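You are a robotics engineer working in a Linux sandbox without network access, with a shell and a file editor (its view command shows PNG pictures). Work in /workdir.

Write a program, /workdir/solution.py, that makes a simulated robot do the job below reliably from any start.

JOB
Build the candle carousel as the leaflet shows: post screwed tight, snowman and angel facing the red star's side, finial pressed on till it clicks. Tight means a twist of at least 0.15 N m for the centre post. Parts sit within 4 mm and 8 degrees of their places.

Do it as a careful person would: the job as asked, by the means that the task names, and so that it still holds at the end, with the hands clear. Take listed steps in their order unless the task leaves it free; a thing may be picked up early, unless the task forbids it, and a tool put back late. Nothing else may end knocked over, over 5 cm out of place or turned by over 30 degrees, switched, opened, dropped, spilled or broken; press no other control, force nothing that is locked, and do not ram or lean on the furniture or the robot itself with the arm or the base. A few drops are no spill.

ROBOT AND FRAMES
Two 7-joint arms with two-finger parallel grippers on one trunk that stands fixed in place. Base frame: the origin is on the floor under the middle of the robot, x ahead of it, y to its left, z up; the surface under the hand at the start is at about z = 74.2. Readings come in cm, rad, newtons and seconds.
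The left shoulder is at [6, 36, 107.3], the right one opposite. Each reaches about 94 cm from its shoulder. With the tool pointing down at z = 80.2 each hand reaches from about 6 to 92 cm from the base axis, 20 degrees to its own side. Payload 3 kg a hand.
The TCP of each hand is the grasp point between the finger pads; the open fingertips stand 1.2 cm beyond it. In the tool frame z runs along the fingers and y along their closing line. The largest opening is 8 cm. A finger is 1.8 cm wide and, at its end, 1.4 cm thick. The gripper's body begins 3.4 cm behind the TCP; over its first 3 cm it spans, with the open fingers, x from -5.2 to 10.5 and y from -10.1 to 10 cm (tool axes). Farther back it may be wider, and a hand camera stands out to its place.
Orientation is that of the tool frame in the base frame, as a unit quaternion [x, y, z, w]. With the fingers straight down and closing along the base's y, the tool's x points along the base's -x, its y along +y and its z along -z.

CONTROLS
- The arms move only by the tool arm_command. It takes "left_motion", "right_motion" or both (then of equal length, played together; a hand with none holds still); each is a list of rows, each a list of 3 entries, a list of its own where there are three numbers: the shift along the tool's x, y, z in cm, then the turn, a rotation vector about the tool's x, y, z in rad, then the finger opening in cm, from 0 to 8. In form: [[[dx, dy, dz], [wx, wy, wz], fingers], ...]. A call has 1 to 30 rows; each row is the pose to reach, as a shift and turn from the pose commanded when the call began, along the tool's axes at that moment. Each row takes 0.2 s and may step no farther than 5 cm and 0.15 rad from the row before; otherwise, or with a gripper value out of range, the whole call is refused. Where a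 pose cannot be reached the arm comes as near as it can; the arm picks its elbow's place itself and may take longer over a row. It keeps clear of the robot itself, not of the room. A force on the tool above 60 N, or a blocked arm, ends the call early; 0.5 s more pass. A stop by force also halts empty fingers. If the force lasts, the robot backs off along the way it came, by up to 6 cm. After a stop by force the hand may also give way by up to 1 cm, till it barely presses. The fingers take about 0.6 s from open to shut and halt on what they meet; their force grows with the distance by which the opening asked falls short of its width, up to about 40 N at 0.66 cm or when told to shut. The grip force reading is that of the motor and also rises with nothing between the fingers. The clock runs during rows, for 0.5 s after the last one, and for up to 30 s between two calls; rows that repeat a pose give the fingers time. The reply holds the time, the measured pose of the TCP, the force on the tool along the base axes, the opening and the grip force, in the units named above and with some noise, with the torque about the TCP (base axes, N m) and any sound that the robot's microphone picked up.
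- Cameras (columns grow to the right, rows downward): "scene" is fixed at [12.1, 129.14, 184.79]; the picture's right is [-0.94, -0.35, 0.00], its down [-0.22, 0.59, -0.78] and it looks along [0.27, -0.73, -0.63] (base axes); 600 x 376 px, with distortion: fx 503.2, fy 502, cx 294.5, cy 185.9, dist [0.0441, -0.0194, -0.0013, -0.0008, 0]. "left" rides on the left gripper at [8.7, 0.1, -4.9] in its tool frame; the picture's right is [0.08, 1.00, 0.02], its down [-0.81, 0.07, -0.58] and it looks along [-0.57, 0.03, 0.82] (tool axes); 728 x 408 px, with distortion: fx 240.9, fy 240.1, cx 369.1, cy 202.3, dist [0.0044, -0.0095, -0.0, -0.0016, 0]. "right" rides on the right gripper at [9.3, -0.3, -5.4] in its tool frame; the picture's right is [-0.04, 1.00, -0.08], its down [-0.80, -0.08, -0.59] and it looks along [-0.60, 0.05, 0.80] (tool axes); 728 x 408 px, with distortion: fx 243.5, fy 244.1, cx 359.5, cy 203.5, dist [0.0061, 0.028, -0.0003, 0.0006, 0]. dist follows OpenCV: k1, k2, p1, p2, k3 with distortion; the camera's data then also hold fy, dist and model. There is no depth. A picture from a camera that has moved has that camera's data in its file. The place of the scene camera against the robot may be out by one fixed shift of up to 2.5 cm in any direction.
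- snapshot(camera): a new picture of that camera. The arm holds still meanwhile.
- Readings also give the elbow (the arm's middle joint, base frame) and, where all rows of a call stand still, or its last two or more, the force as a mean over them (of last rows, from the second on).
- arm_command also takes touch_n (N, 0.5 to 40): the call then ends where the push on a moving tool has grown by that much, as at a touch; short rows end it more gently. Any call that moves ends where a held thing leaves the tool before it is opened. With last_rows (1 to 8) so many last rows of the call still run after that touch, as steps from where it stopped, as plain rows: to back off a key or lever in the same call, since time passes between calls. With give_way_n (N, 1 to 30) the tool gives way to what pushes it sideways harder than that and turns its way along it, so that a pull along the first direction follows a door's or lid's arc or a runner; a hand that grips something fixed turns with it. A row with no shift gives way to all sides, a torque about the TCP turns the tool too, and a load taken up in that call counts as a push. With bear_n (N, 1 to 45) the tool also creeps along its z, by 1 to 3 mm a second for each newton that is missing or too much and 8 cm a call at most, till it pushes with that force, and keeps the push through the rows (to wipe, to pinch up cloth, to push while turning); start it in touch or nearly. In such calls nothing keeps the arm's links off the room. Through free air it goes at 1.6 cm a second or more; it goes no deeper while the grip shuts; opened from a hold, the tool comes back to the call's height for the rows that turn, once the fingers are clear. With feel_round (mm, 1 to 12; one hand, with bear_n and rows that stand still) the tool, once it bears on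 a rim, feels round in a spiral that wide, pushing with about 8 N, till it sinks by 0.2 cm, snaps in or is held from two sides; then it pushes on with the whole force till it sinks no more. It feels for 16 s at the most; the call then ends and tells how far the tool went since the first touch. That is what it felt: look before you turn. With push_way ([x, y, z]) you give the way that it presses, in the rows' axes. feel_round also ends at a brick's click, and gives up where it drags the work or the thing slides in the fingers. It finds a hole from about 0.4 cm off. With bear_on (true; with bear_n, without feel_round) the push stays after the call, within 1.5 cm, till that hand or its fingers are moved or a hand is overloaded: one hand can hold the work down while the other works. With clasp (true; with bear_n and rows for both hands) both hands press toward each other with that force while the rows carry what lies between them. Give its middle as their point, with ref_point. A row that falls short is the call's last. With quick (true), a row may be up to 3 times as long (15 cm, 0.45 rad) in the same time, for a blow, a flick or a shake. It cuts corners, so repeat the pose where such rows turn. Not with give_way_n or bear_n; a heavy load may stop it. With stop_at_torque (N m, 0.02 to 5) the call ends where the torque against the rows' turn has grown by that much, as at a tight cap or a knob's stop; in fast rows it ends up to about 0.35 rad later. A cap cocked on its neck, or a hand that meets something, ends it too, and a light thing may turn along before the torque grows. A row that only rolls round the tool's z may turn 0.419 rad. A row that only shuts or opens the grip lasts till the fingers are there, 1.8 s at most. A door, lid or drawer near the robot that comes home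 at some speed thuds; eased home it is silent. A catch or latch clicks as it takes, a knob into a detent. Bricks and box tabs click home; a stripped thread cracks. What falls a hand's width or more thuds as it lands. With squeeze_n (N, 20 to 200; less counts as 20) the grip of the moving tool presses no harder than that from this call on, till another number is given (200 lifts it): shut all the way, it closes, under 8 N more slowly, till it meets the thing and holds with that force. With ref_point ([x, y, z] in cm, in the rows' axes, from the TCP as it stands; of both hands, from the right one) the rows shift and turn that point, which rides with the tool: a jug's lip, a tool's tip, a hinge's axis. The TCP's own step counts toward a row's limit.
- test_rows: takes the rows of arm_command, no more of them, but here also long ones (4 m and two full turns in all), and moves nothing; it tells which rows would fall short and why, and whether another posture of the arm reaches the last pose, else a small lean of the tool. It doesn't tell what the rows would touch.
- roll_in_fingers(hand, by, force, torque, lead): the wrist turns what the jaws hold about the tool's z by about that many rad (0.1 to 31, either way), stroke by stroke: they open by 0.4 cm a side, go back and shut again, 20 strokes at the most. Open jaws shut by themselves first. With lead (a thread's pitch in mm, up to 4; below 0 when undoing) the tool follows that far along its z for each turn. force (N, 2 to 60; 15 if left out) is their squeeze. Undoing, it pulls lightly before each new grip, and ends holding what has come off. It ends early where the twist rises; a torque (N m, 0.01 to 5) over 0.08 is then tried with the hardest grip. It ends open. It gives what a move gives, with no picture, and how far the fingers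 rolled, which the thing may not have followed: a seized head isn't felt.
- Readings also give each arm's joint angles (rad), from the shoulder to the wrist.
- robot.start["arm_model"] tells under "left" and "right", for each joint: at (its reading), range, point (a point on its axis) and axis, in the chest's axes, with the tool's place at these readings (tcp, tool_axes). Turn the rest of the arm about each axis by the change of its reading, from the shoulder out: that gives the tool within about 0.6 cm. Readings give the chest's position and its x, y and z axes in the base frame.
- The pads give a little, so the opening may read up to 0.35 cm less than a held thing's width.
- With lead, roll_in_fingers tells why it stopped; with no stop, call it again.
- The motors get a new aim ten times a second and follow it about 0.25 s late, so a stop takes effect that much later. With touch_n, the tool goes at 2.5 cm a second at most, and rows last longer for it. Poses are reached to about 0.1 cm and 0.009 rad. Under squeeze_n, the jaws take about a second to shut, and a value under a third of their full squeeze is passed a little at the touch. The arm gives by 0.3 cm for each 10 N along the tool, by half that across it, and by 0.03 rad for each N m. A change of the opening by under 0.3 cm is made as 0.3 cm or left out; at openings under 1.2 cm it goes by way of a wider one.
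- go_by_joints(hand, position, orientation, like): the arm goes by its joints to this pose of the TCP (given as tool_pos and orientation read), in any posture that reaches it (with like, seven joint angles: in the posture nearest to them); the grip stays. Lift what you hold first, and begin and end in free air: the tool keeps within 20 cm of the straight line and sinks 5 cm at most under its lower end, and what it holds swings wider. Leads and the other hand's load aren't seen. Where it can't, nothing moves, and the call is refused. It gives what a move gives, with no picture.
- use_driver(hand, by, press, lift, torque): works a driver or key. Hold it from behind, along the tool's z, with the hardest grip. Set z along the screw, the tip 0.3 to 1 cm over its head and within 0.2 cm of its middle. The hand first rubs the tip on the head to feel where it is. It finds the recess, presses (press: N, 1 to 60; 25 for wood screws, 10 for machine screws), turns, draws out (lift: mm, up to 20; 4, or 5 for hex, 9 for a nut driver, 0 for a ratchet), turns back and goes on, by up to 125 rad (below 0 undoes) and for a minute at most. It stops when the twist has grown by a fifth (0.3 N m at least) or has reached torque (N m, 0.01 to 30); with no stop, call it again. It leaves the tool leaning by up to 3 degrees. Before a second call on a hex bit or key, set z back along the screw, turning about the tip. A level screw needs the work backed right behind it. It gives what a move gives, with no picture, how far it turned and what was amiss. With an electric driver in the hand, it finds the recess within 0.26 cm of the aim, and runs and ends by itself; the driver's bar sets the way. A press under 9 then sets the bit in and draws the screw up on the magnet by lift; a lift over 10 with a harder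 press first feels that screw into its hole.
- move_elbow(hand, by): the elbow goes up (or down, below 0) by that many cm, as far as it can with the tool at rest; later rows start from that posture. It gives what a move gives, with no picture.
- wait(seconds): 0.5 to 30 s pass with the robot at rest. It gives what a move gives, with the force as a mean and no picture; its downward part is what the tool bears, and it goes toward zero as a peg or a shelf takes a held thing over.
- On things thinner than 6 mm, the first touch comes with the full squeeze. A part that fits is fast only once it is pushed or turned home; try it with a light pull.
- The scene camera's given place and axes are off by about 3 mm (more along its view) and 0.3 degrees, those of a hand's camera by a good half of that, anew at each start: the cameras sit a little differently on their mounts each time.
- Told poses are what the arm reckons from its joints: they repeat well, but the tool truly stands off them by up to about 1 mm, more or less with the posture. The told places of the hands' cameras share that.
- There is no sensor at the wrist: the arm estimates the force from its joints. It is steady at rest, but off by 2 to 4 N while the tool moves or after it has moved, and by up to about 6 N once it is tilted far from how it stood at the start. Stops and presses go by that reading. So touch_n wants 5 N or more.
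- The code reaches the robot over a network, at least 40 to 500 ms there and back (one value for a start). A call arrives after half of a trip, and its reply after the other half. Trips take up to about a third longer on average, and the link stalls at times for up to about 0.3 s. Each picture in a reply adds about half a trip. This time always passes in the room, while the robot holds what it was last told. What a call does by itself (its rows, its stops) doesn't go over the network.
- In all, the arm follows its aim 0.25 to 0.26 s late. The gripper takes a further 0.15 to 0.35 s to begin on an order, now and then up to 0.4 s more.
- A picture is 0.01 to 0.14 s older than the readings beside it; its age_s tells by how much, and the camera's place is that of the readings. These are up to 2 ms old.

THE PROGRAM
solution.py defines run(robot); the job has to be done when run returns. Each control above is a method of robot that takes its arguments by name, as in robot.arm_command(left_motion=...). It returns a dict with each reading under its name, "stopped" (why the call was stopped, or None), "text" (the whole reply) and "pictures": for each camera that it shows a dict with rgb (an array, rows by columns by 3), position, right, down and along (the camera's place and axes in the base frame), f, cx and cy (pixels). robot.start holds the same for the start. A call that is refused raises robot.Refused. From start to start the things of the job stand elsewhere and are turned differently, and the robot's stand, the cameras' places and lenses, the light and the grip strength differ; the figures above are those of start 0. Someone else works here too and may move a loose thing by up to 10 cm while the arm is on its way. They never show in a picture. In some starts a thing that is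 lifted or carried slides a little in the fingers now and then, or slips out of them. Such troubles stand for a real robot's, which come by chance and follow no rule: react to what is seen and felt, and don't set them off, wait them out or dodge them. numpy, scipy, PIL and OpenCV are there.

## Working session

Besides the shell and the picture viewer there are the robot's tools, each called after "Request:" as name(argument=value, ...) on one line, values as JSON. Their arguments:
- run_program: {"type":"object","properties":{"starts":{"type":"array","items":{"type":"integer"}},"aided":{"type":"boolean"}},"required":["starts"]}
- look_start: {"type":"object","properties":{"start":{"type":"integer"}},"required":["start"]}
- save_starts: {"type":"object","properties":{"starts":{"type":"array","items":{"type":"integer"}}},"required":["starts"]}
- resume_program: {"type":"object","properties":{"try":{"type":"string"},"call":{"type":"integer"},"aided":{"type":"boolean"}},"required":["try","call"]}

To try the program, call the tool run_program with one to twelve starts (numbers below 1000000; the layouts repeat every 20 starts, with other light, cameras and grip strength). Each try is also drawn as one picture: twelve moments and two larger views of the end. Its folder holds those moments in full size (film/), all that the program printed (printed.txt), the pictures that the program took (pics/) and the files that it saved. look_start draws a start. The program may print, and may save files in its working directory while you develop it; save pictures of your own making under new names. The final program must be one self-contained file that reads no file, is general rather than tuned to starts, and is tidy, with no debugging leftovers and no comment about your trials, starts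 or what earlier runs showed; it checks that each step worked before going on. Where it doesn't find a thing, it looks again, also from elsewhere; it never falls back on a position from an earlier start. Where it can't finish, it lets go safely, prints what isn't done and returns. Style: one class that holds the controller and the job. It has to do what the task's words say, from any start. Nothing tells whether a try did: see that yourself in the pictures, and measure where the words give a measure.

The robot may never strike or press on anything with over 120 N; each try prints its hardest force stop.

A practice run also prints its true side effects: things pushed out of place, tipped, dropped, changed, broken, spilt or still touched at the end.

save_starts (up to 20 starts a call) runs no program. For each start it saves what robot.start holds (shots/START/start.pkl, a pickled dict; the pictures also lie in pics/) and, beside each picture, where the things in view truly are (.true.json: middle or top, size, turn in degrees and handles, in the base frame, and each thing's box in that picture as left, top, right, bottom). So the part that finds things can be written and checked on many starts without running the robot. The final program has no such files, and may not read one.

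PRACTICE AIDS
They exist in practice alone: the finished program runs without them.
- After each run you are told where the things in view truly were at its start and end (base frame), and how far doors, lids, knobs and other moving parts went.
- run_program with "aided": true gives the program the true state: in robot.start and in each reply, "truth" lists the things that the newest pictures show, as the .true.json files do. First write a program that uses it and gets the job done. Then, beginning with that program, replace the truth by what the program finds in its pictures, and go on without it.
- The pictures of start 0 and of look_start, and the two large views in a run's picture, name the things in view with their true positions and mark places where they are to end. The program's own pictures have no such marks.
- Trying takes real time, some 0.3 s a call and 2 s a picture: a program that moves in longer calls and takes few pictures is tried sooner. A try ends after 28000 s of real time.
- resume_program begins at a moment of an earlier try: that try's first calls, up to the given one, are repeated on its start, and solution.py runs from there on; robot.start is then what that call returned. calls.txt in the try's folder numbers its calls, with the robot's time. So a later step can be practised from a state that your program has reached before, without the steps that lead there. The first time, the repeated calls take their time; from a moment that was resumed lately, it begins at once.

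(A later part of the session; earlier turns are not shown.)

```bash
cd /workdir && sed -n 700,1050p solution.py
```

```text
def best_fit(guesses, views, balls):
    """The best pose near one of the guesses, or None. Poses in which a part rests on a flat top are preferred."""
    found = []
    for guess in guesses:
        free = fit(guess, views, balls, freedom_of(guess, 0.5, 0.15))
        found.append((rated(free, views, balls).match - 0.06, free))
        for tilt in [0] + LYING[guess.kind]:
            if min(abs(np.arccos(pose.rot[2, 2].clip(-1, 1)) - tilt) for pose in (guess, free)) < 0.45:
                flat = fit(inclined(free if tilt else guess, tilt), views, balls, np.diag([0.5, 0.5, 0.5, 0, 0, 0.1 * tilt, 0]))
                found.append((rated(flat, views, balls).match, flat))
    return max(found, key=lambda pair: pair[0], default=(0, None))[1]


def part_near(kind, seed, views, balls, scale, table):
    """The pose of a part, standing or lying with its key colour near the seed, that fits the views best."""
    model, key = MODELS[kind], KEYS[kind][1] * scale

    def poses(rows):
        rots = turn(rows[:, 3:] @ np.eye(3)[:2])
        return rows[:, :3] - rots[:, :, 2] * key, rots

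    def score(rows):
        feet, rots = poses(rows)
        rise = rots[:, 2, 2:]
        low = feet[:, 2] + scale * (model.z * rise - model.r * np.sqrt(1.001 - rise ** 2)).min(1) - table
        return paint_match(kind, feet, rots, scale, views, 0.4) - 0.3 * np.abs(low - low.clip(-0.1, 3))

    upright = [(*seed[:2], table + ground * scale + key, 0, 0) for ground in (0, 0.9, DECK)]
    lying = [(*(seed + way * slide), -way[1] * tilt, way[0] * tilt)
             for way in rays(20) for slide in (-1.2, 0, 1.2) for tilt in (1.15, 1.57, 2.0)]
    guesses = []
    for starts, tilt in ((upright, 0), (lying, 0.15))[:1 + len(LYING[kind])]:
        row, match = climb(score, starts, [0.35, 0.35, 0.35, tilt, tilt], 5, 50)
        if match > 0.25:
            feet, rots = poses(row[None])
            guess = thing_at(kind, feet[0], rots[0], scale)
            guesses += [guess, reversed_part(guess)] if tilt else [guess]
    return best_fit(guesses, views, balls)


def best_views(views, point, count=5):
    showing = [view for view in views if unhidden(view, point[None], [])[0]]
    return sorted(showing, key=lambda view: np.linalg.norm(view.place - point) / view.fx)[:count]


def find_parts(kind, count, views, known, scale, table, area=((25, 92), (-55, 68))):
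    """Up to so many parts of a kind in the area, apart from the known things; the surest first."""
    levels = np.r_[1.2, 2.2, 3.2, KEYS[kind][1] + np.array([0, 0.9, 2.5])] * scale
    points = lattice(np.arange(*area[0], 0.5), np.arange(*area[1], 0.5), table + levels)
    blur = np.interp(KEYS[kind][1], MODELS[kind].z, MODELS[kind].r) * 1.2
    share = ndimage.gaussian_filter(mean_share(views, points, KEYS[kind][0]), (blur, blur, 0))
    values = share - 0.8 * ndimage.uniform_filter(share, (15, 15, 1))
    if kind == "snowman":
        values *= ramp(ndimage.maximum_filter(mean_share(views, points, "black", "board"), (15, 15, 11)), 0, 0.6)
    taken, balls = all_balls([thing for thing in known if thing.kind != "fan"]), screens(known)
    values[values > 0.12] *= ball_gaps(points[values > 0.12], taken) > 0.6
    found = []
    for seed in peaks(values, points, count + 7, max(0.12, 0.4 * values.max()), 2.2):
        found.append(part_near(kind, seed, best_views(views, seed), balls, scale, table))
    chosen = []
    for thing in sorted(filter(None, found), key=lambda thing: -thing.match):
        if thing.match > LEAST_MATCH and not overlaps(thing, known + chosen):
            chosen.append(thing)
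    return chosen[:count]


def with_facing(thing, views, balls):
    """A figure turned about its axis so that its wings, or its nose and buttons, are where the views show them."""
    model, spins = MODELS[thing.kind], spun(np.radians(np.arange(0, 360, 3)))
    evidence = np.zeros(len(spins))
    for view in views:
        eye = (view.place - thing.foot) @ thing.rot / thing.scale

        def all_round(places):
            local = (np.array(places) @ spins.transpose(0, 2, 1)).reshape(-1, 3)
            seen = exposed(model, local, eye) & unhidden(view, on(thing, local), balls)
            return on(thing, local), seen.reshape(len(spins), -1)

        if thing.kind == "snowman":
            points, seen = all_round(FACE)
            dark = (pick_up(view.shades, project(view, points)) @ (-1, 1, 0.3)).reshape(seen.shape)
            spot = dark - np.maximum(np.roll(dark, 5, 0), np.roll(dark, -5, 0))
            evidence += (np.tanh(spot.clip(0) / 0.3) * seen).sum(1) / len(FACE)
        else:
            points, seen = all_round(model.lines[:, :3])
            along = (model.lines[:, 3:6] @ spins.transpose(0, 2, 1)).reshape(-1, 3) @ thing.rot.T
            colours = np.full(len(points), COLOURS.index("brass"))
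            sure = edge_offsets(view, points, unit(np.cross(along, view.place - points)), colours, 0.12)[1]
            evidence += ((sure.reshape(seen.shape) - 0.25) * seen).mean(1)
            points, seen = all_round(model.marks[:, :3])
            shares = share_at(view, points[:, None], [COLOURS.index(name) for name in ("brass", "blue", "board")])[0]
            evidence += ((shares @ (0.5, -0.5, -0.5)).reshape(seen.shape) * seen).mean(1)
    evidence = ndimage.gaussian_filter1d(np.repeat(evidence, 3), 3, mode="wrap")
    best = evidence.argmax()
    faced = thing_at(thing.kind, thing.foot, thing.rot @ spun(np.radians(best - 1)), thing.scale, True)
    faced.certainty = evidence[best] - np.roll(evidence, -best)[25:-25].max()
    if thing.kind == "angel":
        faced = fit(faced, views, balls, freedom_of(faced, 0.2, 0.01 if stands(thing) else 0.1, 0.15), (0.15, 0.1, 0.07, 0.05, 0.05))
    return faced


def leaflet_points(poses, across, upward, depth=0.0):
    """Points of a leaning leaflet for poses (x, y, z, yaw, width, lean); across and upward run from 0 to 1."""
    _, _, _, yaw, width, lean = poses.T[..., None]
    run = upward * 0.76 * width
    local = np.stack([run * np.cos(lean) + depth, (across - 0.5) * width, run * np.sin(lean) - depth], -1)
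    return local @ spun(yaw[:, 0]).transpose(0, 2, 1) + poses[:, None, :3]


def find_leaflet(views, base):
    """Balls that cover the leaflet, which leans behind the base."""
    run, rim = np.linspace(0.04, 0.96, 14), np.ones(14)

    def border(poses, inset):
        across = np.r_[run, rim * inset, rim * (1 - inset)]
        return mean_share(views, leaflet_points(poses, across, np.r_[rim * inset, run, run]), "white").mean(1)

    starts = [(*(base.foot + (x, y, 0)), yaw, 42, 0.95)
              for x in range(10, 28, 2) for y in range(-16, 17, 3) for yaw in (-0.25, 0, 0.25)]
    pose, _ = climb(lambda poses: sum(border(poses, inset) - border(poses, -inset) for inset in (0.02, 0.06)),
                    starts, [1.2, 1.5, 0, 0.08, 2, 0.03], 8, 100)
    across, upward = np.meshgrid(np.linspace(0.03, 0.97, 17), np.linspace(0.03, 1, 14))
    points = leaflet_points(pose[None], across.ravel(), upward.ravel(), 0.9)[0]
    return np.c_[points, np.full(len(points), 2.0)]


def find_brink(views, base):
    """The table's front edge, as its x at y = 0 and its slope; unlike the floor's lines, it lies alike in all views."""
    def score(lines):
        points = np.stack(np.broadcast_arrays(lines[:, :1] + lines[:, 1:] * ys, ys, base.foot[2]), -1)
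        total, count = 0, 0.5 * len(ys)
        for view in views:
            inner, outer = (project(view, points + (shift, 0, 0)) for shift in (0.7, -0.7))
            seen = pick_up(view.open, inner) * pick_up(view.open, outer)
            change = np.abs(pick_up(view.shades, inner) - pick_up(view.shades, outer)) @ np.float32([1, 4, 3])
            total, count = total + (seen * change.clip(0, 0.8)).sum(1), count + seen.sum(1)
        return total / count

    ys = np.arange(-45, 56, 2.5)
    starts = [(base.foot[0] - slope * base.foot[1] - depth, slope)
              for depth in np.arange(22, 50, 0.5) for slope in np.arange(-0.3, 0.3, 0.015)]
    return climb(score, starts, [0.3, 0.008], 3)[0]


def find_boards(views, cells):
    """A mask of the cells that the grey boards cover."""
    grey = ndimage.binary_opening(mean_share(views, cells, "board") > 0.35, iterations=1)
    labels, count = ndimage.label(ndimage.binary_dilation(grey, iterations=2))
    boards = np.zeros(grey.shape, np.uint8)
    for label in range(1, count + 1):
        spots = np.argwhere(grey & (labels == label))[:, ::-1]
        box = cv2.minAreaRect(spots.astype(np.float32))
        if len(spots) > 200 and 18 < min(box[1]) and max(box[1]) < 70:
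            cv2.fillConvexPoly(boards, np.round(cv2.boxPoints(box)).astype(np.int32), 1)
    return boards > 0


def refitted(part, views, balls):
    """The best pose for a part near where it is thought to be."""
    plain = thing_at(part.kind, part.foot, part.rot, part.scale)
    fresh = part_near(part.kind, on(part, KEYS[part.kind][1] * UP), views, balls, part.scale, part.foot[2] - 2)
    guesses = [moved(plain, slide * part.rot[:, 2], np.eye(3)) for slide in (0, -0.8, 0.8)]
    return best_fit(guesses + [fresh] * bool(fresh), views, balls)


def longest_slide(part):
    return 3.0 if part.kind == "candle" else 2.2


def slid(part, view, tool_place, tool_rot):
    """Where a view shows a held part, which can slide between the pads and swivel a little."""
    def settled(guess, play):
        freedom = np.zeros((3, 7))
        freedom[0, :3] = play * unit(UP - tool_rot[:, 1] * tool_rot[2, 1])
        freedom[1, :3] = 0.3 * np.cross(freedom[0, :3], tool_rot[:, 1])
        freedom[2, :6] = 0.03 * play * np.r_[np.cross(tool_rot[:, 1], middle_of(guess) - tool_place), tool_rot[:, 1]]
        return rated(fit(guess, [view], [], freedom, (0.2, 0.15, 0.1, 0.07, 0.05, 0.05)), [view], [])

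    here = settled(part, 0.03)
    best = max((settled(moved(part, -drop * UP, np.eye(3)), 0.15) for drop in np.arange(0, longest_slide(part), 0.35)),
               key=lambda seen: seen.match)
    better = best.match > max(here.match + 0.06, 0.3) and best.paint > 0.77 * here.paint
    return best if better and apart(best, part) > 0.25 else part


# The leaflet's steps after the base, in order: each part and the place of its foot on the base.
FAN_STEP = ("fan", (0, 0, BOSS_TOP + 14.95))
STEPS = ([("post", (0, 0, BOSS_TOP))] + [(kind, (*peg, DECK)) for kind, peg in PEGS.items()]
         + [("candle", (*cup, DECK + 0.05)) for cup in CUPS] + [FAN_STEP, ("finial", (0, 0, BOSS_TOP + 17.8))])
# How far each part sinks onto or into its seat.
SINKS = {"post": 1.15, "tree": 1.2, "angel": 1.2, "snowman": 1.2, "candle": 1.45, "fan": 4.05, "finial": 1.2}
FIGURES, ON_POST, PUSH_FITS = ("angel", "snowman"), ("post", "fan", "finial"), ("candle", "finial")
CELLS = lattice(np.arange(15, 100, 0.5), np.arange(-70, 80, 0.5), [0])[:, :, 0]


class CarouselBuilder:
    """Finds the parts with the hand cameras, plans grasps that clear everything, and follows the leaflet."""

    def __init__(self, robot):
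        self.robot, self.state = robot, robot.start
        self.arms = {hand: new_arm(robot.start, hand) for hand in SIDE}
        self.palettes = {hand: PALETTE for hand in SIDE}
        self.mounting = {hand: np.zeros(6) for hand in SIDE}
        self.asked = {hand: 8.0 for hand in SIDE}
        self.lens, self.gaze, self.holds = {}, {}, {}
        for hand in SIDE:
            picture, (place, rot) = robot.start["pictures"][hand], self.pose(hand)
            self.lens[hand], self.gaze[hand] = (picture["position"] - place) @ rot, np.array(picture["along"]) @ rot
        self.table, self.bare, self.leaflet = 74.2, np.ones(CELLS.shape[:2], bool), np.zeros((0, 4))
        self.relief = np.full(CELLS.shape[:2], self.table + 23.5)
        self.base = self.home = self.held = self.active = self.doubted = None
        self.loose, self.lost, self.done, self.clicked, self.rise = [], [], [], False, 0.0

    # Moving

    def pose(self, hand):
        return np.array(self.state[hand + "_tool_pos"]), Rotation.from_quat(self.state[hand + "_orientation"]).as_matrix()

    def angles(self, hand):
        return np.array(self.state[hand + "_joint angles"])

    def opening(self, hand):
        return self.state[hand + "_gripper_width"]

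    def command(self, control, **arguments):
        """Calls a control; raises where it is refused or the held part has left the fingers."""
        try:
            self.state = getattr(self.robot, control)(**arguments)
        except self.robot.Refused as refusal:
            raise RuntimeError(f"{control} was refused: {refusal}") from None
        self.clicked |= any(sound in str(self.state.get("heard")) for sound in ("snap", "click"))
        if self.held and self.opening(self.active) < 0.2:
            lost, self.held = self.carried(), None
            self.release_to_room(lost, fallen=True)
            raise RuntimeError(f"the {lost.kind} slipped out of the fingers")

    def fingers(self, hand, opening, **options):
        self.asked[hand] = float(min(opening, 8))
        self.command("arm_command", **{hand + "_motion": [[[0, 0, 0], [0, 0, 0], self.asked[hand]]]}, **options)

    def glide(self, hand, place, rot=None, step=1.0, touch=12):
        """Moves the tool in a straight line, stopping at a touch; tells whether it got there."""
        here, now = self.pose(hand)
        shift, twist = (place - here) @ now, Rotation.from_matrix(now.T @ (now if rot is None else rot)).as_rotvec()
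        count = int(min(28, 1 + max(np.linalg.norm(shift), 8 * np.linalg.norm(twist)) / step))
        rows = [[(shift * f).tolist(), (twist * f).tolist(), self.asked[hand]] for f in np.arange(1, count + 1) / count]
        self.command("arm_command", **{hand + "_motion": rows + rows[-1:]}, **({"touch_n": touch} if touch else {}))
        return not self.state["stopped"] and np.linalg.norm(self.pose(hand)[0] - place) < 0.7

    def press(self, hand, force, **options):
        """Presses straight down."""
        self.command("arm_command", **{hand + "_motion": [[[0, 0, 0], [0, 0, 0], self.asked[hand]]] * 8}, bear_n=force,
                     push_way=(-self.pose(hand)[1][2]).tolist(), **options)

    def route(self, hand, place, rot):
        """The lowest free way to a pose: the tool's stops and their joint angles, joined to the ends by plumb lines."""
        arm, (here, now), balls = self.arms[hand], self.pose(hand), self.obstacles(hand)
        first, last = self.angles(hand), postures(arm, place[None], rot[None])[0][0]
        count = 2 + int(max(np.linalg.norm((place - here)[:2]) / 25, np.abs(last - first)[:6].max() / 1.1))
        between = np.linspace(first, last, count)
        rots, ways = np.r_[[now], forward(arm, between)[1][1:-1], [rot]], []
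        for level in min(here[2], place[2]) + np.array([0, 1.5, 3, 5, 8, 11, 15, 19, 23, 28, 34, 40]):
            stops = np.linspace(here, place, count).clip((-999, -999, level))
            angles, room = postures(arm, stops, rots, between)
            if level <= here[2]:
                angles[0], room[0] = first, 1
            if room[1:].min() < 0.01 or room[0] < -0.1:
                continue
            path = np.vstack([np.linspace(a, b, 6 + int(np.abs(b - a).max() / 0.03)) for a, b in zip(angles, angles[1:])])
            places, turns = forward(arm, path)[:2]
            gaps = [*hand_gaps(places, turns, self.opening(hand), self.lens[hand], balls, self.ground),
                    link_gaps(arm, path, balls, self.ground), places[:, 2] - stops[:, 2].min() + 5]
            if self.held:
                bulk = bulk_of(self.held)
                centres = bulk[:, :3] @ turns.transpose(0, 2, 1) + places[:, None]
                gaps.append([(np.minimum(ball_gaps(c, balls), c[:, 2] - self.ground(c)) - bulk[:, 3]).min() for c in centres])
            ways.append((np.min(gaps), stops, rots, angles))
            if ways[-1][0] > 1.6:
                break
        gap, *way = max(ways, key=lambda option: option[0], default=[0])
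        if gap < 0.8:
            raise RuntimeError("there is no free way for the arm")
        return way

    def follow_route(self, hand, place, rot):
        stops, rots, angles = self.route(hand, place, rot)
        free = stops[0, 2] < self.pose(hand)[0][2] + 0.1 or self.glide(hand, stops[0])
        for stop, attitude, like in zip(stops[1:], rots[1:], angles[1:]):
            if free:
                self.command("go_by_joints", hand=hand, position=stop.tolist(), like=like.tolist(),
                             orientation=Rotation.from_matrix(attitude).as_quat().tolist())
                free = not self.state["stopped"]
        return free and (stops[-1, 2] < place[2] + 0.1 or self.glide(hand, place, rot, touch=8))

    def travel(self, hand, place, rot):
        """Goes to a pose; where there is no direct way, by way of a pose high on the hand's own side."""
        if self.active not in (hand, None):
            self.park(self.active)
        self.active, held = hand, self.held
        try:
            arrived = self.follow_route(hand, place, rot)
        except RuntimeError as trouble:
            if self.held is not held:
                raise trouble
            high = np.array([52, 30 * SIDE[hand], self.table + 34])
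            arrived = self.follow_route(hand, high, spun(-0.8 * SIDE[hand]) @ DOWN) and self.follow_route(hand, place, rot)
        if not arrived:
            raise RuntimeError("the arm was stopped on its way")

    def park(self, hand):
        self.travel(hand, np.array([40, 50 * SIDE[hand], self.table + 35]), spun(-0.8 * SIDE[hand]) @ DOWN)
        self.active = None

    # What is where

    def seat(self, step):
        kind, foot = step[0], on(self.base, step[1])
        return thing_at(kind, foot + self.rise * (kind in ON_POST) * UP, self.base.rot, self.base.scale, kind in FIGURES)

    def things(self, without=None):
        fixed = [self.base] + [self.seat(step) for step in self.done] if self.base else []
        return [thing for thing in fixed + self.loose if thing is not without]

    def due(self):
        return [step for step in STEPS if step not in self.done]

    def carried(self):
        return moved(self.held, *self.pose(self.active))

    def forget(self, thing):
        self.loose = [other for other in self.loose if other is not thing]

    def release_to_room(self, thing, fallen=False):
        """Enters a thing that has left the hand among the others."""
        if thing.kind == "base":
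            self.base = thing_at("base", (*thing.foot[:2], self.table), spun(heading(thing.rot[:, 0])), thing.scale)
            return
        if fallen and np.linalg.norm((thing.foot - self.base.foot)[:2]) > 1:
            thing.foot[2] = self.ground(thing.foot)
        self.loose.append(thing)

    def ground(self, points):
        """The height of the table, a board or the base's deck under each point."""
        cell = np.round((points[..., :2] - CELLS[0, 0, :2]) * 2).astype(int).clip(0, np.array(self.relief.shape) - 1)
        height = self.relief[cell[..., 0], cell[..., 1]]
        if not self.base:
            return height
        over = np.linalg.norm(points[..., :2] - self.base.foot[:2], axis=-1) < 10.1 * self.base.scale
        return np.maximum(height, over * (self.table + DECK * self.base.scale))
```

```bash
cd /workdir && sed -n 1050,1400p solution.py
```

```text
    def obstacles(self, hand, without=None):
        """Balls for all that a hand has to keep clear of; the other arm counts unless it has yet to be parked."""
        other = OTHER[hand]
        place, rot = self.pose(other)
        arm = np.r_[[(*(place - 8 * rot[:, 2]), 12)], link_balls(self.arms[other], self.angles(other)[None])[0]]
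        return np.r_[all_balls(self.things(without) + self.lost), self.leaflet, arm[:0] if other == self.active else arm]

    def free_spot(self, wish, radius, without):
        """A spot of bare table near the wished one, with room for the hand round it."""
        cells = CELLS[ndimage.distance_transform_edt(self.bare) > 2 * radius][::3]
        if not len(cells):
            raise RuntimeError("there is no free spot on the table")
        balls = np.vstack([self.leaflet[:17]] + [bulk_of(thing) for thing in self.things(without)]) * (1, 1, 0, 1)
        cost = np.linalg.norm(cells[:, :2] - wish, axis=1) + 0.3 * (radius + 9 - ball_gaps(cells, balls)).clip(0) ** 2
        return cells[cost.argmin()] + self.table * UP

    # Looking

    def colour(self, view):
        classify(view, self.palettes[view.hand], CELLS[40:130:4, 40:260:4][self.bare[40:130:4, 40:260:4]] + self.table * UP)

    def look(self, hand):
        reply = self.robot.snapshot(camera=hand)
        view = new_view(reply["pictures"][hand], hand, *self.pose(hand), self.opening(hand))
        remount(view, self.mounting[hand])
        self.colour(view)
        return view

    def look_down(self, hand, stations):
        """Pictures from high over the table, at those stations (x, y, yaw) that the arm gets to."""
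        views, shoulder = [], self.arms[hand].points[0, :2]
        for x, y, yaw in stations:
            out = (x, y) - shoulder
            place = np.r_[shoulder + unit(out) * np.clip(np.linalg.norm(out), 38, 74), self.table + 28]
            try:
                self.travel(hand, place, spun(yaw) @ DOWN)
            except RuntimeError:
                continue
            views.append(self.look(hand))
        return views

    def look_round(self, attempt):
        """Pictures of both sides of the table from all round; each attempt uses other stations."""
        stations = [(70, -3, 22, 4), (0, -3, 22, 10), (-90, -3, 22, 6), (-170, 0, 20, 5), (-140, -14, 12, 0)]
        (x, y), views = self.home[:2] + [(0, 0), (-12, 0), (4, 0), (-20, 0)][attempt % 4], []
        for hand in sorted(SIDE, key=lambda name: name != self.active):
            yaws = np.radians([np.clip(yaw + 35 * (attempt % 3), -170, 80) * SIDE[hand] for yaw, *_ in stations])
            views += self.look_down(hand, [(x + dx - back * np.cos(yaw), y + dy * SIDE[hand] - back * np.sin(yaw), yaw)
                                           for yaw, (_, dx, dy, back) in zip(yaws, stations)])
        return views

    def seek_base(self):
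        """Looks from ever more places till the base is found."""
        heights, views = self.table + np.array([0] if self.base else [-0.9, 0, 0.9]), []
        for x, y, yaw in ((55, 17, 0), (48, 10, -0.8), (66, 20, -1.6), (40, 25, 0.6)):
            for hand in sorted(SIDE, key=lambda name: name != self.active):
                views += self.look_down(hand, [(x, y * SIDE[hand], yaw * SIDE[hand])])
            base = len(views) > 1 and find_base(views[-4:], [], heights, self.base)
            if base:
                return self.note_base(base)
        raise RuntimeError("the base was not found")

    def showing_base(self, views, balls):
        """Those views in which neither the fingers nor the fan hide most of the base."""
        marks, cover = on(self.base, MODELS["base"].paint[:, :3]), np.array([ball for ball in balls if ball[2] > self.table + 17])
        return [view for view in views if np.linalg.norm(view.place - self.base.foot) < 55 and unhidden(view, marks, cover).mean() > 0.4]

    def on_deck(self, part):
        return np.linalg.norm((part.foot - self.base.foot)[:2]) < 10 * self.base.scale and part.foot[2] > self.table + 1.5

    def note_base(self, base):
        """Enters the base's new pose; the loose parts on its deck have gone along."""
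        for part in filter(self.on_deck, self.loose):
            rot = base.rot @ self.base.rot.T
            vars(part).update(vars(moved(part, base.foot - rot @ self.base.foot, rot)))
        self.base, self.table = base, base.foot[2]

    def track_base(self, views, balls):
        """Follows the base in those views that show it well; tells whether it is about where it was."""
        views = self.showing_base(views, balls)
        if not views:
            return True
        base = rated(fit(self.base, views, balls, np.diag([0.5, 0.5, 0, 0, 0, 0.05, 0])), views[-1:], balls)
        for latest in (views, views[-1:])[:len(views)]:
            other = (base.match < 0.43 or base.paint < 0.45) and find_base(latest, [], [self.table], self.base)
            if other and min(rated(other, latest[-1:], []).match, other.paint) > 0.38:
                if other.match * other.paint > 1.4 * base.match * base.paint:
                    base, views, balls = other, latest, []
        if rated(base, views, balls).match < LEAST_BASE_MATCH:
            return False
        near = apart(base, self.base) < 1 and base.rot[:, 0] @ self.base.rot[:, 0] > 0.98
        self.note_base(base)
        return near

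    def survey(self):
        """Tunes the cameras on the base, and maps the leaflet, the boards and the parts."""
        for hand in SIDE:
            place = self.pose(hand)[0]
            self.glide(hand, place.clip((-999, -999, self.table + 32)))
            self.park(hand)
        for _ in range(3):
            self.base = None
            self.seek_base()
            self.home = self.base.foot
            views = self.look_round(0)
            if self.track_base(views, []) and all(rated(self.base, [view], []).paint > 0.2 for view in self.showing_base(views, [])):
                break
        for hand in SIDE:
            self.palettes[hand] = learnt_palette([view for view in views if view.hand == hand], self.base)
        for view in views:
            self.colour(view)
        self.base, self.mounting = calibrate(self.base, views)
        for view in views:
            remount(view, self.mounting[view.hand])
        self.table, self.leaflet = self.base.foot[2], find_leaflet(views, self.base)
        self.take_stock(views)
        self.map_table(views)
        for attempt in (1, 2):
            if any(self.missing(kind) for kind in KEYS):
                self.take_stock(self.look_round(attempt))

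    def map_table(self, views):
        """Notes where the table is bare, and the heights of the boards, their collars and any clutter."""
        scale, cells = self.base.scale, CELLS + self.table * UP
        boards = find_boards(views, cells + 0.9 * scale * UP)
        bare = ndimage.gaussian_filter(mean_share(views, cells, "wood", "white", "brass") - mean_share(views, cells, "black"), 2) > 0.45
        front, slope = find_brink(views, self.base)
        top = (CELLS[..., 0] > front + slope * CELLS[..., 1] + 2.5) & ~boards
        self.bare = (bare | (np.linalg.norm(cells - self.base.foot, axis=2) < 12 * scale)) & top
        clutter = ndimage.binary_opening(top & ~self.bare & (np.abs(CELLS[..., 1] - self.home[1]) > 45), np.ones((12, 12)))
        odd = mean_share(views, cells + 1.8 * scale * UP, "wood", "brass", "red") > 0.45
        collars = ndimage.binary_closing(odd & ndimage.binary_erosion(boards), iterations=2)
        uncollared = all_balls([thing for thing in self.loose if thing.kind not in ("candle", "post")]) * (1, 1, 0, 1)
        collars[collars] = ball_gaps(CELLS[collars], uncollared) > 0.9
        collars = ndimage.binary_opening(collars, np.ones((3, 3)))
        self.relief = self.table + scale * np.max([0.9 * ndimage.binary_dilation(boards), 2.4 * collars, 7 * clutter], 0)

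    def missing(self, kind):
        return sum(step[0] == kind for step in self.due()) - sum(part.kind == kind for part in self.loose)

    def take_stock(self, views, **area):
        """Adds the missing parts that these views show."""
        for kind in KEYS:
            if self.missing(kind) > 0:
                found = find_parts(kind, self.missing(kind), views, self.things(), self.base.scale, self.table, **area)
                self.loose += found

    def viewpoints(self, hand, thing, views):
        """Free poses from which the camera sees a thing: first those near it and on another side than the views."""
        target, arm, lens = middle_of(thing), self.arms[hand], self.lens[hand]
        nearest = {"base": 19, "post": 21, "fan": 15, "finial": 11.5}.get(thing.kind, 13)
        tilts, distances, spins = np.array(list(itertools.product((-0.3, 0, 0.3), nearest * 1.2 ** np.arange(6), range(24)))).T
        rots = SPINS[spins.astype(int)] @ turn(np.outer(tilts, (0, -1, 0))) @ DOWN
        ways = -rots @ self.gaze[hand]
        eyes = target + ways * distances[:, None]
        places, balls = eyes - rots @ lens, self.obstacles(hand)
        angles, room = postures(arm, places, rots)
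        gaps = [np.minimum(*hand_gaps(places + up * UP, rots, 8, lens, balls, self.ground)) for up in (0, 5, 10, 15)]
        free = (room > 0.15) & (np.min(gaps, 0) > 2.2) & (link_gaps(arm, angles, balls, self.ground) > 2.5)
        others, points = screens(self.things(thing)), balls_of(thing)[:, :3]
        score = -3 * np.array([behind(eye, points, others + (0, 0, 0, 0.5)).mean() for eye in eyes])
        score -= 1.2 * np.log(distances) + 0.12 * np.abs(angles - self.angles(hand)).max(1)
        if views:
            score += 1.5 * np.arccos((ways @ unit(np.array([view.place for view in views]) - target).T).clip(0.3, 1)).min(1)
        if thing.kind in FIGURES:
            score += 0.5 * tilts * stands(thing) - 0.6 * thing.faced * ways @ thing.rot[:, 1] * (1 if thing.kind == "snowman" else -1)
        return [(places[k], rots[k]) for k in np.argsort(-score) if free[k]]

    def approach(self, hands, thing, views):
        """Brings the first of these hands that gets there to a viewpoint; returns that hand."""
        for hand in hands:
            for place, rot in self.viewpoints(hand, thing, views)[:15:5]:
                try:
                    self.travel(hand, place, rot)
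                    return hand
                except RuntimeError as trouble:
                    print(f"Trying another viewpoint: {trouble}.")
        raise RuntimeError(f"no camera gets to the {thing.kind}")

    def close_views(self, thing):
        """Yields a growing list of close pictures of a thing, from two on."""
        side = "left" if thing.foot[1] > 0 else "right"
        hand, views = (self.active or side) if abs(thing.foot[1]) < 14 else side, []
        while len(views) < 6:
            hand = self.approach((hand, OTHER[hand]), thing, views)
            if self.asked[hand] < 8:
                self.fingers(hand, 8)
            views.append(self.look(hand))
            if len(views) > 1:
                yield views

    def inspect_base(self):
        for _ in range(3):
            if self.track_base(next(self.close_views(self.base)), screens(self.things())):
                return
            self.seek_base()

    def inspect(self, part):
        """Measures a loose part in close pictures, following it if it has moved; one that they don't show counts as lost."""
        first = moved(part, 0, np.eye(3))
        for views in self.close_views(part):
            if np.linalg.norm((part.foot - self.base.foot)[:2]) < 12:
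                before = part.foot
                if not self.track_base(views, screens(self.things())) and np.linalg.norm(part.foot - before) > 1:
                    raise RuntimeError("the base has moved")
            balls = screens(self.things(part))
            found = refitted(part, views[-3:], balls)
            found.match *= not overlaps(found, self.things(part))
            if found.match < LEAST_MATCH + 0.1:
                area = first.foot[:2, None] + (-15, 15)
                found = max([found] + find_parts(part.kind, 1, views[-3:], self.things(part), part.scale, self.table, area),
                            key=lambda thing: thing.match)
            sure = found.match >= LEAST_MATCH
            steady = sure and apart(found, part) < 0.5 and found.rot[:, 2] @ part.rot[:, 2] > 0.98
            if sure and (part.kind == "angel" or part.kind == "snowman" and stands(found)):
                found = rated(with_facing(found, views, balls), views, balls)
                steady &= len(views) == 6 or found.certainty > 0.1 and part.faced and found.rot[:, 0] @ part.rot[:, 0] > 0.995
            if sure:
                vars(part).update(vars(found if found.faced else levelled(found)))
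            if len(views) >= 3 and steady:
                self.check_neighbours(part, views)
                return True
            if len(views) >= 4 and not sure:
                break
        self.forget(part)
        self.lost += [first, part]
        return False

    def check_neighbours(self, part, views):
        """Brings the loose parts round a part up to date."""
        for other in [other for other in self.loose if other is not part and apart(other, part) < 16]:
            balls = screens(self.things(other))
            seeing = [view for view in views if unhidden(view, balls_of(other)[:, :3], balls).mean() > 0.7]
            if len(seeing) > 1 and rated(other, seeing, balls).match < LEAST_MATCH:
                area = other.foot[:2, None] + (-12, 12)
                for found in find_parts(other.kind, 1, views, self.things(other), other.scale, self.table, area):
                    vars(other).update(vars(found))
        self.take_stock(views, area=part.foot[:2, None] + (-14, 14))

    def locate(self, seat):
        """A freshly measured loose part for a seat: the one that is there already, or else the easiest to reach."""
        for attempt in range(1, 6):
            parts = [part for part in self.loose if part.kind == seat.kind]
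            for part in sorted(parts, key=lambda part: apart(part, seat) - 8 * min(3, self.room_round(part))
                               - 99 * (apart(part, seat) < 2)):
                if self.inspect(part):
                    self.lost = []
                    return part
            if attempt == 3 and FAN_STEP in self.done:
                self.take_off(FAN_STEP)
            views = self.look_round(attempt)
            self.track_base(views, screens(self.things()))
            self.take_stock(views)
        raise RuntimeError(f"the {seat.kind} was not found")

    def room_round(self, part):
        balls = bulk_of(part)
        return (ball_gaps(balls[:, :3], all_balls(self.things(part))) - balls[:, 3]).min()

    # Planning grasps

    def holds_for(self, hand, thing):
        if (hand, thing.kind) not in self.holds:
            self.holds[hand, thing.kind] = holds_of(thing.kind, thing.scale, self.lens[hand])
        return self.holds[hand, thing.kind]

    def ratings(self, hand, thing, without, least=0.0):
        """How well each hold of a thing in this pose clears the room and suits the arm; minus infinity where it doesn't."""
        holds, arm, balls = self.holds_for(hand, thing), self.arms[hand], self.obstacles(hand, without)
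        places, rots = holds.places @ thing.rot.T + thing.foot, thing.rot @ holds.rots
        room, clear = np.where(rots[..., 2, 2] < 0.05, 0.35, -1), np.full(rots.shape[:2], 0.5)
        for back, up in ((0, 0), (5.5, 0), (3, 12)):
            ok = room > 0.08
            if ok.any():
                angles, spare = postures(arm, places.mean(0)[ok] - back * rots[ok][:, :, 2] + up * UP, rots[ok])
                room[ok] = np.minimum(room[ok], spare)
                clear[ok] = np.minimum(clear[ok], 0.3 * (link_gaps(arm, angles, balls, self.ground) - 1))
        clear = np.where((room > 0.08) & (clear > 0) & np.isfinite(holds.merit), clear, -9)
        rots = np.broadcast_to(rots, (*clear.shape, 3, 3))
        for back, up in ((0, 0), (2.5, 0), (5.5, 0), (0, 2.5), (0, 5.5), (5.5, 6), (0, 11), (5.5, 13)):
            for chunk in np.array_split(np.argwhere(clear > least), 8):
                k = tuple(chunk.T)
                if len(chunk):
                    fingers, body = hand_gaps(places[k] - back * rots[k][:, :, 2] + up * UP, rots[k], holds.opening[k],
                                              self.lens[hand], balls, self.ground)
                    clear[k] = np.minimum(clear[k], np.minimum(fingers - 0.05, 0.5 * (body - 0.3)))
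        return np.where(clear > least, 3 * clear + 2 * room + holds.merit / 2, -np.inf)

    def plan(self, thing, hand, start, end):
        """The best hold that suits both ratings, or None; a round part may turn about its axis on the way."""
        turns = range(1 if thing.faced else len(SPINS))
        total = np.array([start + np.roll(end, -k, 2) for k in turns])
        if not np.isfinite(total.max()):
            return None
        k, *index = np.unravel_index(total.argmax(), total.shape)
        holds, index = self.holds_for(hand, thing), tuple(index)
        return SimpleNamespace(hand=hand, place=holds.places[index], rot=holds.rots[index[1:]], width=holds.width[index],
                               opening=holds.opening[index], spin=SPINS[k], score=total.max(), index=index)

    def best_plan(self, thing, starts, ends):
        plans = [self.plan(thing, hand, starts[hand], ends[hand]) for hand in SIDE]
        return max(filter(None, plans), key=lambda plan: plan.score + 0.5 * (plan.hand == self.active), default=None)

    def both_ratings(self, thing, without, least=0.0):
        return {hand: self.ratings(hand, thing, without, least) for hand in SIDE}

    # Handling

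    def grasp(self, thing, plan, squeeze=200):
        """Takes hold of a thing, after a last look that it is still there."""
        hand, place, rot = plan.hand, thing.rot @ plan.place + thing.foot, thing.rot @ plan.rot
        self.fingers(hand, plan.opening)
        self.travel(hand, place - 5.5 * rot[:, 2], rot)
        view, balls = self.look(hand), screens(self.things(thing))
        seen = fit(thing, [view], balls, np.eye(7)[:2] * 0.3)
        gone = len(outline(thing, view, balls)[0]) > 30 and (edge_match(seen, [view], balls) < 0.28 or apart(seen, thing) > 0.55)
        if gone and not (self.doubted and apart(self.doubted, thing) < 0.3):
            self.doubted = moved(thing, 0, np.eye(3))
            raise RuntimeError(f"the {thing.kind} has moved")
        if self.glide(hand, place - 0.8 * rot[:, 2], rot, touch=7):
            self.glide(hand, place, rot, 0.25, 6)
        if np.linalg.norm(self.pose(hand)[0] - place) < 0.5:
            self.fingers(hand, 0, squeeze_n=squeeze)
        if not max(0.2, plan.width - 0.6) < self.opening(hand) < plan.width + 0.4:
            self.fingers(hand, plan.opening)
            self.back_off(hand)
            for name in SIDE:
                self.holds_for(name, thing).merit[plan.index[:2]] -= 1.5
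            raise RuntimeError(f"the fingers didn't get round the {thing.kind} as planned")
        place, rot = self.pose(hand)
        self.held = moved(thing, -place @ rot, rot.T)
        self.held = moved(self.held, 0, swing(self.held.rot[:, 2], self.held.rot[:, 2] * (1, 0, 1)))
        self.held.foot[1] = 0
        self.forget(thing)

    def back_off(self, hand):
        place, rot = self.pose(hand)
        self.glide(hand, place - 5.5 * rot[:, 2], touch=15)

    def let_go(self, opening):
        thing, self.held = self.carried(), None
        self.release_to_room(thing)
        self.fingers(self.active, opening)
        self.back_off(self.active)
        return thing

    def check_hold(self):
        """Takes a picture of the held part, and follows it where it has slid; returns the picture."""
        view, (place, rot) = self.look(self.active), self.pose(self.active)
        seen = slid(self.carried(), view, place, rot)
```

```bash
cd /workdir && sed -n 1400,1720p solution.py
```

```text
        seen = slid(self.carried(), view, place, rot)
        self.held = moved(seen, -place @ rot, rot.T)
        return view

    def lift(self, thing, plan):
        self.grasp(thing, plan)
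        if thing.kind == "base":
            self.base = None
        if not self.glide(plan.hand, self.pose(plan.hand)[0] + (2 if thing.kind == "base" else 3.2) * UP, touch=20):
            raise RuntimeError(f"the {thing.kind} doesn't come free")

    def tool_for(self, goal, height):
        """The tool's pose that holds the part this high above a goal."""
        rot = goal.rot @ self.held.rot.T
        return goal.foot + height * UP - rot @ self.held.foot, rot

    def lower(self, goal, rim=0.0):
        """Lowers the held part towards a goal till it touches; returns how far above the goal that is."""
        for height, step, touch in ((rim + 0.9, 0.4, 7), (rim + 0.45, 0.15, 6), (-0.8, 0.15, 5.5)):
            if not self.glide(self.active, *self.tool_for(goal, height), step, touch):
                break
        return self.carried().foot[2] - goal.foot[2]

    def carry(self, thing, goal, plan):
        """Moves a thing to a pose on the bare table."""
        self.lift(thing, plan)
        goal = thing_at(goal.kind, goal.foot, goal.rot @ plan.spin, goal.scale)
        self.travel(plan.hand, *self.tool_for(goal, 2))
        self.lower(goal)
        self.let_go(plan.opening)

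    def rests(self, part):
        """Poses in which a part can be let go on a free spot: standing, lying, or leaning so little that it rights itself."""
        side = 1 if part.foot[1] > self.base.foot[1] else -1
        spot = self.free_spot((self.home[0] - 19, 26 * side), 9 if part.kind in ("post", "fan") else 4, part)
        yaws, roll = spun(np.radians(np.arange(0, 360, 45))), levelled(part).rot.T @ part.rot
        rots = list(yaws[::1 if part.faced else 8])
        for tilt in [] if stands(part) else LYING[part.kind][:1] + [0.33] * (part.kind in PEGS):
            rots += list(yaws @ turn([0, tilt, 0]) @ roll)
        return [resting(part.kind, spot, rot, part.scale, part.faced) for rot in rots]

    def put_aside(self, part, starts, ends=None):
        """Moves a part to a free spot, posed so that a hold rated in ends will do next; tells whether that can be done."""
        upright, options = None, []
        for rest in self.rests(part):
            there = self.both_ratings(rest, part)
            upright, first = upright or there, self.best_plan(part, starts, there)
            second, roundabout = self.best_plan(part, there, ends or there), self.best_plan(part, there, upright)
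            if first and (second or roundabout):
                options.append((first.score + (second.score if second else roundabout.score - 9) + rest.rot[2, 2] ** 8, rest, first))
        if options:
            self.carry(part, *max(options, key=lambda option: option[0])[1:])
        return bool(options)

    def make_room(self, thing, reach):
        """Moves the nearest loose part within reach of a thing out of the way; tells whether there was one to move."""
        bulk = bulk_of(thing)
        gaps = [((ball_gaps(bulk[:, :3], balls_of(other)) - bulk[:, 3]).min(), other) for other in self.loose if other is not thing]
        for gap, other in sorted(gaps, key=lambda pair: pair[0]):
            if gap < reach and self.inspect(other) and self.put_aside(other, self.both_ratings(other, other)):
                return True
        return False

    def take_off(self, step):
        """Takes a mounted part off again and puts it aside; tells whether that can be done."""
        part = self.seat(step)
        self.done.remove(step)
        self.loose.append(part)
        return self.inspect(part) and self.put_aside(part, self.both_ratings(part, part))

    def dig_out(self, part):
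        """Gets a fallen part off the deck, taking off the fan and the figures that are in the way; tells whether it did."""
        steps = [step for step in self.done if step == FAN_STEP or step[0] in PEGS and apart(self.seat(step), part) < 9]
        steps.sort(key=lambda step: apart(self.seat(step), part) * (step != FAN_STEP))
        while not self.put_aside(part, self.both_ratings(part, part, -0.6)):
            if not (steps and self.take_off(steps.pop(0)) and self.inspect(part)):
                return False
        return True

    def recover(self):
        """After a mishap: sets down what is held, and frees the hand."""
        try:
            if self.held:
                part = self.carried()
                if part.kind != "base" and self.glide(self.active, self.pose(self.active)[0] + 5 * UP):
                    side = SIDE[self.active]
                    spot = self.free_spot((self.home[0] - 19, 24 * side), 9 if part.kind == "fan" else 4, None)
                    part = resting(part.kind, spot, part.rot, part.scale, part.faced)
                    self.travel(self.active, *self.tool_for(part, 3))
        except RuntimeError as trouble:
            print(f"While setting a part down: {trouble}.")
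        if self.held:
            self.glide(self.active, self.pose(self.active)[0] - 25 * UP, touch=6)
            self.let_go(self.opening(self.active) + 1.2)

    # The job

    def fetch_base(self):
        """Stands the base where both hands can reach round it, its star towards the robot."""
        for reach in (0.8, 6, 12):
            for _ in range(3):
                if not self.make_room(self.base, reach):
                    break
            self.inspect_base()
            goal = thing_at("base", self.free_spot((46, 0), 12 * self.base.scale, self.base), spun(-1.0), self.base.scale)
            starts, ends = (self.both_ratings(base, self.base) for base in (self.base, goal))
            plan = self.best_plan(self.base, starts, self.from_above(ends)) or self.best_plan(self.base, starts, ends)
            if plan:
                self.carry(self.base, goal, plan)
                return self.inspect_base()

    @staticmethod
    def from_above(ratings):
        """Only the holds straight along the part's axis."""
        straight = np.resize(PAD_SPOTS[:, 0] == 0, len(ratings["left"]))[:, None, None] & (LEANS == 0)[:, None]
        return {hand: np.where(straight, table, -np.inf) for hand, table in ratings.items()}

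    def plan_for(self, part, seat, choosy):
        """A hold that takes a part to its seat; or None, after moving it or a neighbour to make way for one."""
        starts, ends = self.both_ratings(part, part), self.both_ratings(seat, part)
        if part.kind == "post":
            ends = self.from_above(ends)
        plan = self.best_plan(part, starts, ends)
        cramped = not plan or choosy and plan.score < 2 and (self.room_round(part) < 8 or not stands(part))
        if cramped and self.put_aside(part, starts, ends):
            return None
        if plan or self.make_room(part, 6) or self.put_aside(part, self.both_ratings(part, part, -0.6), ends):
            return plan
        if self.on_deck(part) and self.dig_out(part):
            return None
        raise RuntimeError(f"there is no way to take the {part.kind}")

    def plan_in_place(self, part, seat):
        """A hold for a part that is on its seat already."""
        part.rot, part.faced = part.rot if part.faced else seat.rot, True
        starts, ends = self.both_ratings(part, part), self.both_ratings(seat, part)
        plan = self.best_plan(part, starts, self.from_above(ends) if part.kind in ON_POST else ends)
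        if not plan:
            raise RuntimeError(f"there is no way to get at the {part.kind}")
        return plan

    def mount(self, step):
        """Gets a step's part onto its seat and sees it there; the finial is felt and heard there instead."""
        kind, tight, felt = step[0], False, None
        for attempt in range(8):
            part = felt or self.locate(self.seat(step))
            if step != self.due()[0]:
                return self.on_deck(part) and self.dig_out(part)
            seat = self.seat(step)
            off = part.foot - seat.foot
            askew = np.degrees(abs(wrapped(heading(part.rot[:, 0]) - heading(seat.rot[:, 0])))) * part.faced
            started = (np.linalg.norm(off[:2]) < 0.6 and -0.6 < off[2] < SINKS[kind] * part.scale - 0.25
                       and part.rot[2, 2] > 0.99 and askew < 17)
            home = {"post": tight, "finial": self.clicked}.get(kind, off[2] < 0.2 + 0.02 * attempt)
            if started and home and askew < 2.5 + 0.5 * attempt:
                self.forget(part)
                self.done.append(step)
                return
            plan = self.plan_in_place(part, seat) if started else self.plan_for(part, seat, attempt == 0)
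            if started and kind in PUSH_FITS:
                self.push_home(part, plan)
            elif started:
                self.grasp(part, plan)
                self.sink(thing_at(kind, (*self.carried().foot[:2], seat.foot[2]), seat.rot, seat.scale), -0.6)
            elif plan:
                self.lift(part, plan)
                self.insert(step, plan)
            placed = bool(self.held)
            if placed and kind == "post":
                self.screw_down(step, plan)
                tight = self.tighten(step)
            elif placed:
                part = self.let_go(plan.opening)
            felt = part if kind == "finial" and (placed or started and self.clicked) else None
        raise RuntimeError(f"the {kind} doesn't sit right")

    def insert(self, step, plan):
        """Brings the held part over its seat, checks both in a picture, and sets it in."""
        for _ in range(3):
            goal, rim = self.seat(step), SINKS[step[0]] * self.base.scale
            goal.rot = goal.rot @ plan.spin
            self.travel(plan.hand, *self.tool_for(goal, rim + longest_slide(goal)))
            if self.track_base([self.check_hold()], screens(self.things() + [self.carried()])):
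                goal.foot, goal.rot = self.seat(step).foot, self.base.rot @ plan.spin if goal.faced else goal.rot
                self.clicked = False
                return self.find_thread(goal, rim) if step[0] == "post" else self.sink(goal, rim)
        raise RuntimeError("the base is not where it was")

    def sink(self, goal, rim):
        """Lowers the held part into its seat and presses it down, feeling round where it stays on the rim."""
        height = self.lower(goal, rim)
        for options in ({}, {"feel_round": 4}, {"feel_round": 7}):
            if height > 0.6:
                self.press(self.active, 10, **options)
                height = self.carried().foot[2] - goal.foot[2]
            if height > 0.6 and options:
                height = self.lower(goal, height)
        if abs(height) > 0.6:
            raise RuntimeError(f"the {goal.kind} doesn't go into its seat")
        if goal.kind not in ON_POST:
            self.press(self.active, 17 if goal.kind in PUSH_FITS else 9)

    def push_home(self, part, plan):
        """Presses on a part's tip with nearly shut fingers; on the finial ever harder, till it clicks."""
        hand, rot, self.clicked = plan.hand, part.rot @ plan.rot, False
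        place = on(part, MODELS[part.kind].height * UP) - 1.2 * rot[:, 2]
        self.fingers(hand, 0.6)
        self.travel(hand, place + 3 * UP, rot)
        if self.glide(hand, place + 0.4 * UP, rot, 0.4, 7) and self.glide(hand, place - (SINKS[part.kind] + 0.4) * UP, rot, 0.15, 6):
            self.back_off(hand)
            raise RuntimeError(f"the fingers missed the tip of the {part.kind}")
        for force in (16, 24, 32, 40, 45, 45) if part.kind == "finial" else (16, 30):
            if not self.clicked:
                self.press(hand, force)
        self.glide(hand, place + 4 * UP, rot, touch=None)

    def find_thread(self, goal, rim):
        """Taps the post on the stud, first beside the thread and then round it, till it drops in."""
        def tap(offset):
            return self.lower(moved(goal, offset, np.eye(3)), rim)

        top = max(tap(offset) for offset in 0.45 * rays(2))
        for offset in np.r_[[(0, 0, 0)], 0.15 * rays(6), 0.28 * rays(12), 0.42 * rays(16)]:
            if top - 0.8 < tap(offset) < top - 0.22:
                return
        raise RuntimeError("the post doesn't find its thread")

    def screw_down(self, step, plan):
        """Rolls the held post down its thread and lets go."""
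        post, self.held = self.carried(), None
        self.release_to_room(post)
        for _ in range(2):
            self.command("roll_in_fingers", hand=plan.hand, by=14.5, force=20, lead=1.2)
        self.fingers(plan.hand, plan.opening)
        self.back_off(plan.hand)
        post.foot[2] = self.seat(step).foot[2]

    def tighten(self, step):
        """Turns the post by its bulb, pressing the base to the table; tells whether the wrist has felt enough twist."""
        for push, squeeze, enough in ((0.45, 32, 0.3), (0.55, 200, 0.23), (0.8, 200, 0.2), (0.3, 200, 0.2)):
            post = self.locate(self.seat(step))
            if apart(post, self.seat(step)) > 0.6:
                break
            tables = self.both_ratings(post, post)
            for table in tables.values():
                table[:] = np.min([np.roll(table, k, 2) for k in range(3)], 0)
                table[np.arange(len(table)) != len(PAD_SPOTS)] = -np.inf
            plan = self.best_plan(post, tables, tables)
            if not plan:
                break
            self.grasp(post, plan, squeeze)
            hand, (place, rot) = plan.hand, self.pose(plan.hand)
            self.glide(hand, place - push * UP, rot, 0.2, None)
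            torques = []
            for _ in range(3):
                place, rot = self.pose(hand)
                self.glide(hand, place, spun(-0.16) @ rot, 0.2, None)
                torques.append(self.state[hand + "_wrist_torque"][2])
            self.release_to_room(self.carried())
            self.held = None
            self.fingers(hand, plan.opening)
            twist = np.mean(torques[1:]) - self.state[hand + "_wrist_torque"][2]
            self.back_off(hand)
            if twist >= enough:
                self.rise += post.foot[2] - self.seat(step).foot[2]
                return True
        return False

    def review(self):
        """Looks the carousel over; a part that has left its seat is to be mounted again."""
        views = next(itertools.islice(self.close_views(self.base), 2, None))
        if not self.track_base(views, screens(self.things())):
            raise RuntimeError("the base is not where it was")
        for step in list(self.done):
            self.done.remove(step)
            part, balls = self.seat(step), screens(self.things())
            seen = rated(fit(part, views, balls, freedom_of(part, 0.3, 0.001)), views, balls)
            if step[0] in ON_POST or seen.match >= LEAST_MATCH and apart(seen, part) < 0.45:
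                self.done.append(step)
            else:
                self.loose.append(part)

    def persist(self, action, *arguments):
        """Does something, recovering from mishaps and trying again a few times."""
        for attempt in range(6):
            try:
                if attempt:
                    self.recover()
                    self.inspect_base()
                return action(*arguments)
            except (RuntimeError, ValueError) as trouble:
                print(f"Trouble: {trouble}.")
        raise RuntimeError("it failed too often")

    def assemble(self, steps):
        """Mounts those of these steps' parts that are due, in the leaflet's order."""
        for _ in range(2 * len(steps)):
            if set(self.due()) & set(steps):
                self.persist(self.mount, self.due()[0])

    def build(self):
        """Does the whole job; whatever happens, it ends with empty hands clear of the work."""
        try:
            self.survey()
            self.persist(self.fetch_base)
            self.assemble(STEPS[:STEPS.index(FAN_STEP)])
            self.persist(self.review)
            self.assemble(STEPS)
        except Exception as trouble:
            print(f"Giving up: {trouble}.")
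        for tidy in (self.recover, lambda: self.active and self.park(self.active)):
            try:
                tidy()
            except RuntimeError as trouble:
                print(f"While clearing the hands: {trouble}.")
        left = [kind for kind, _ in self.due()]
        print("Not done: " + ", ".join(left) + "." if left else "The carousel is built.")


def run(robot):
    CarouselBuilder(robot).build()
```

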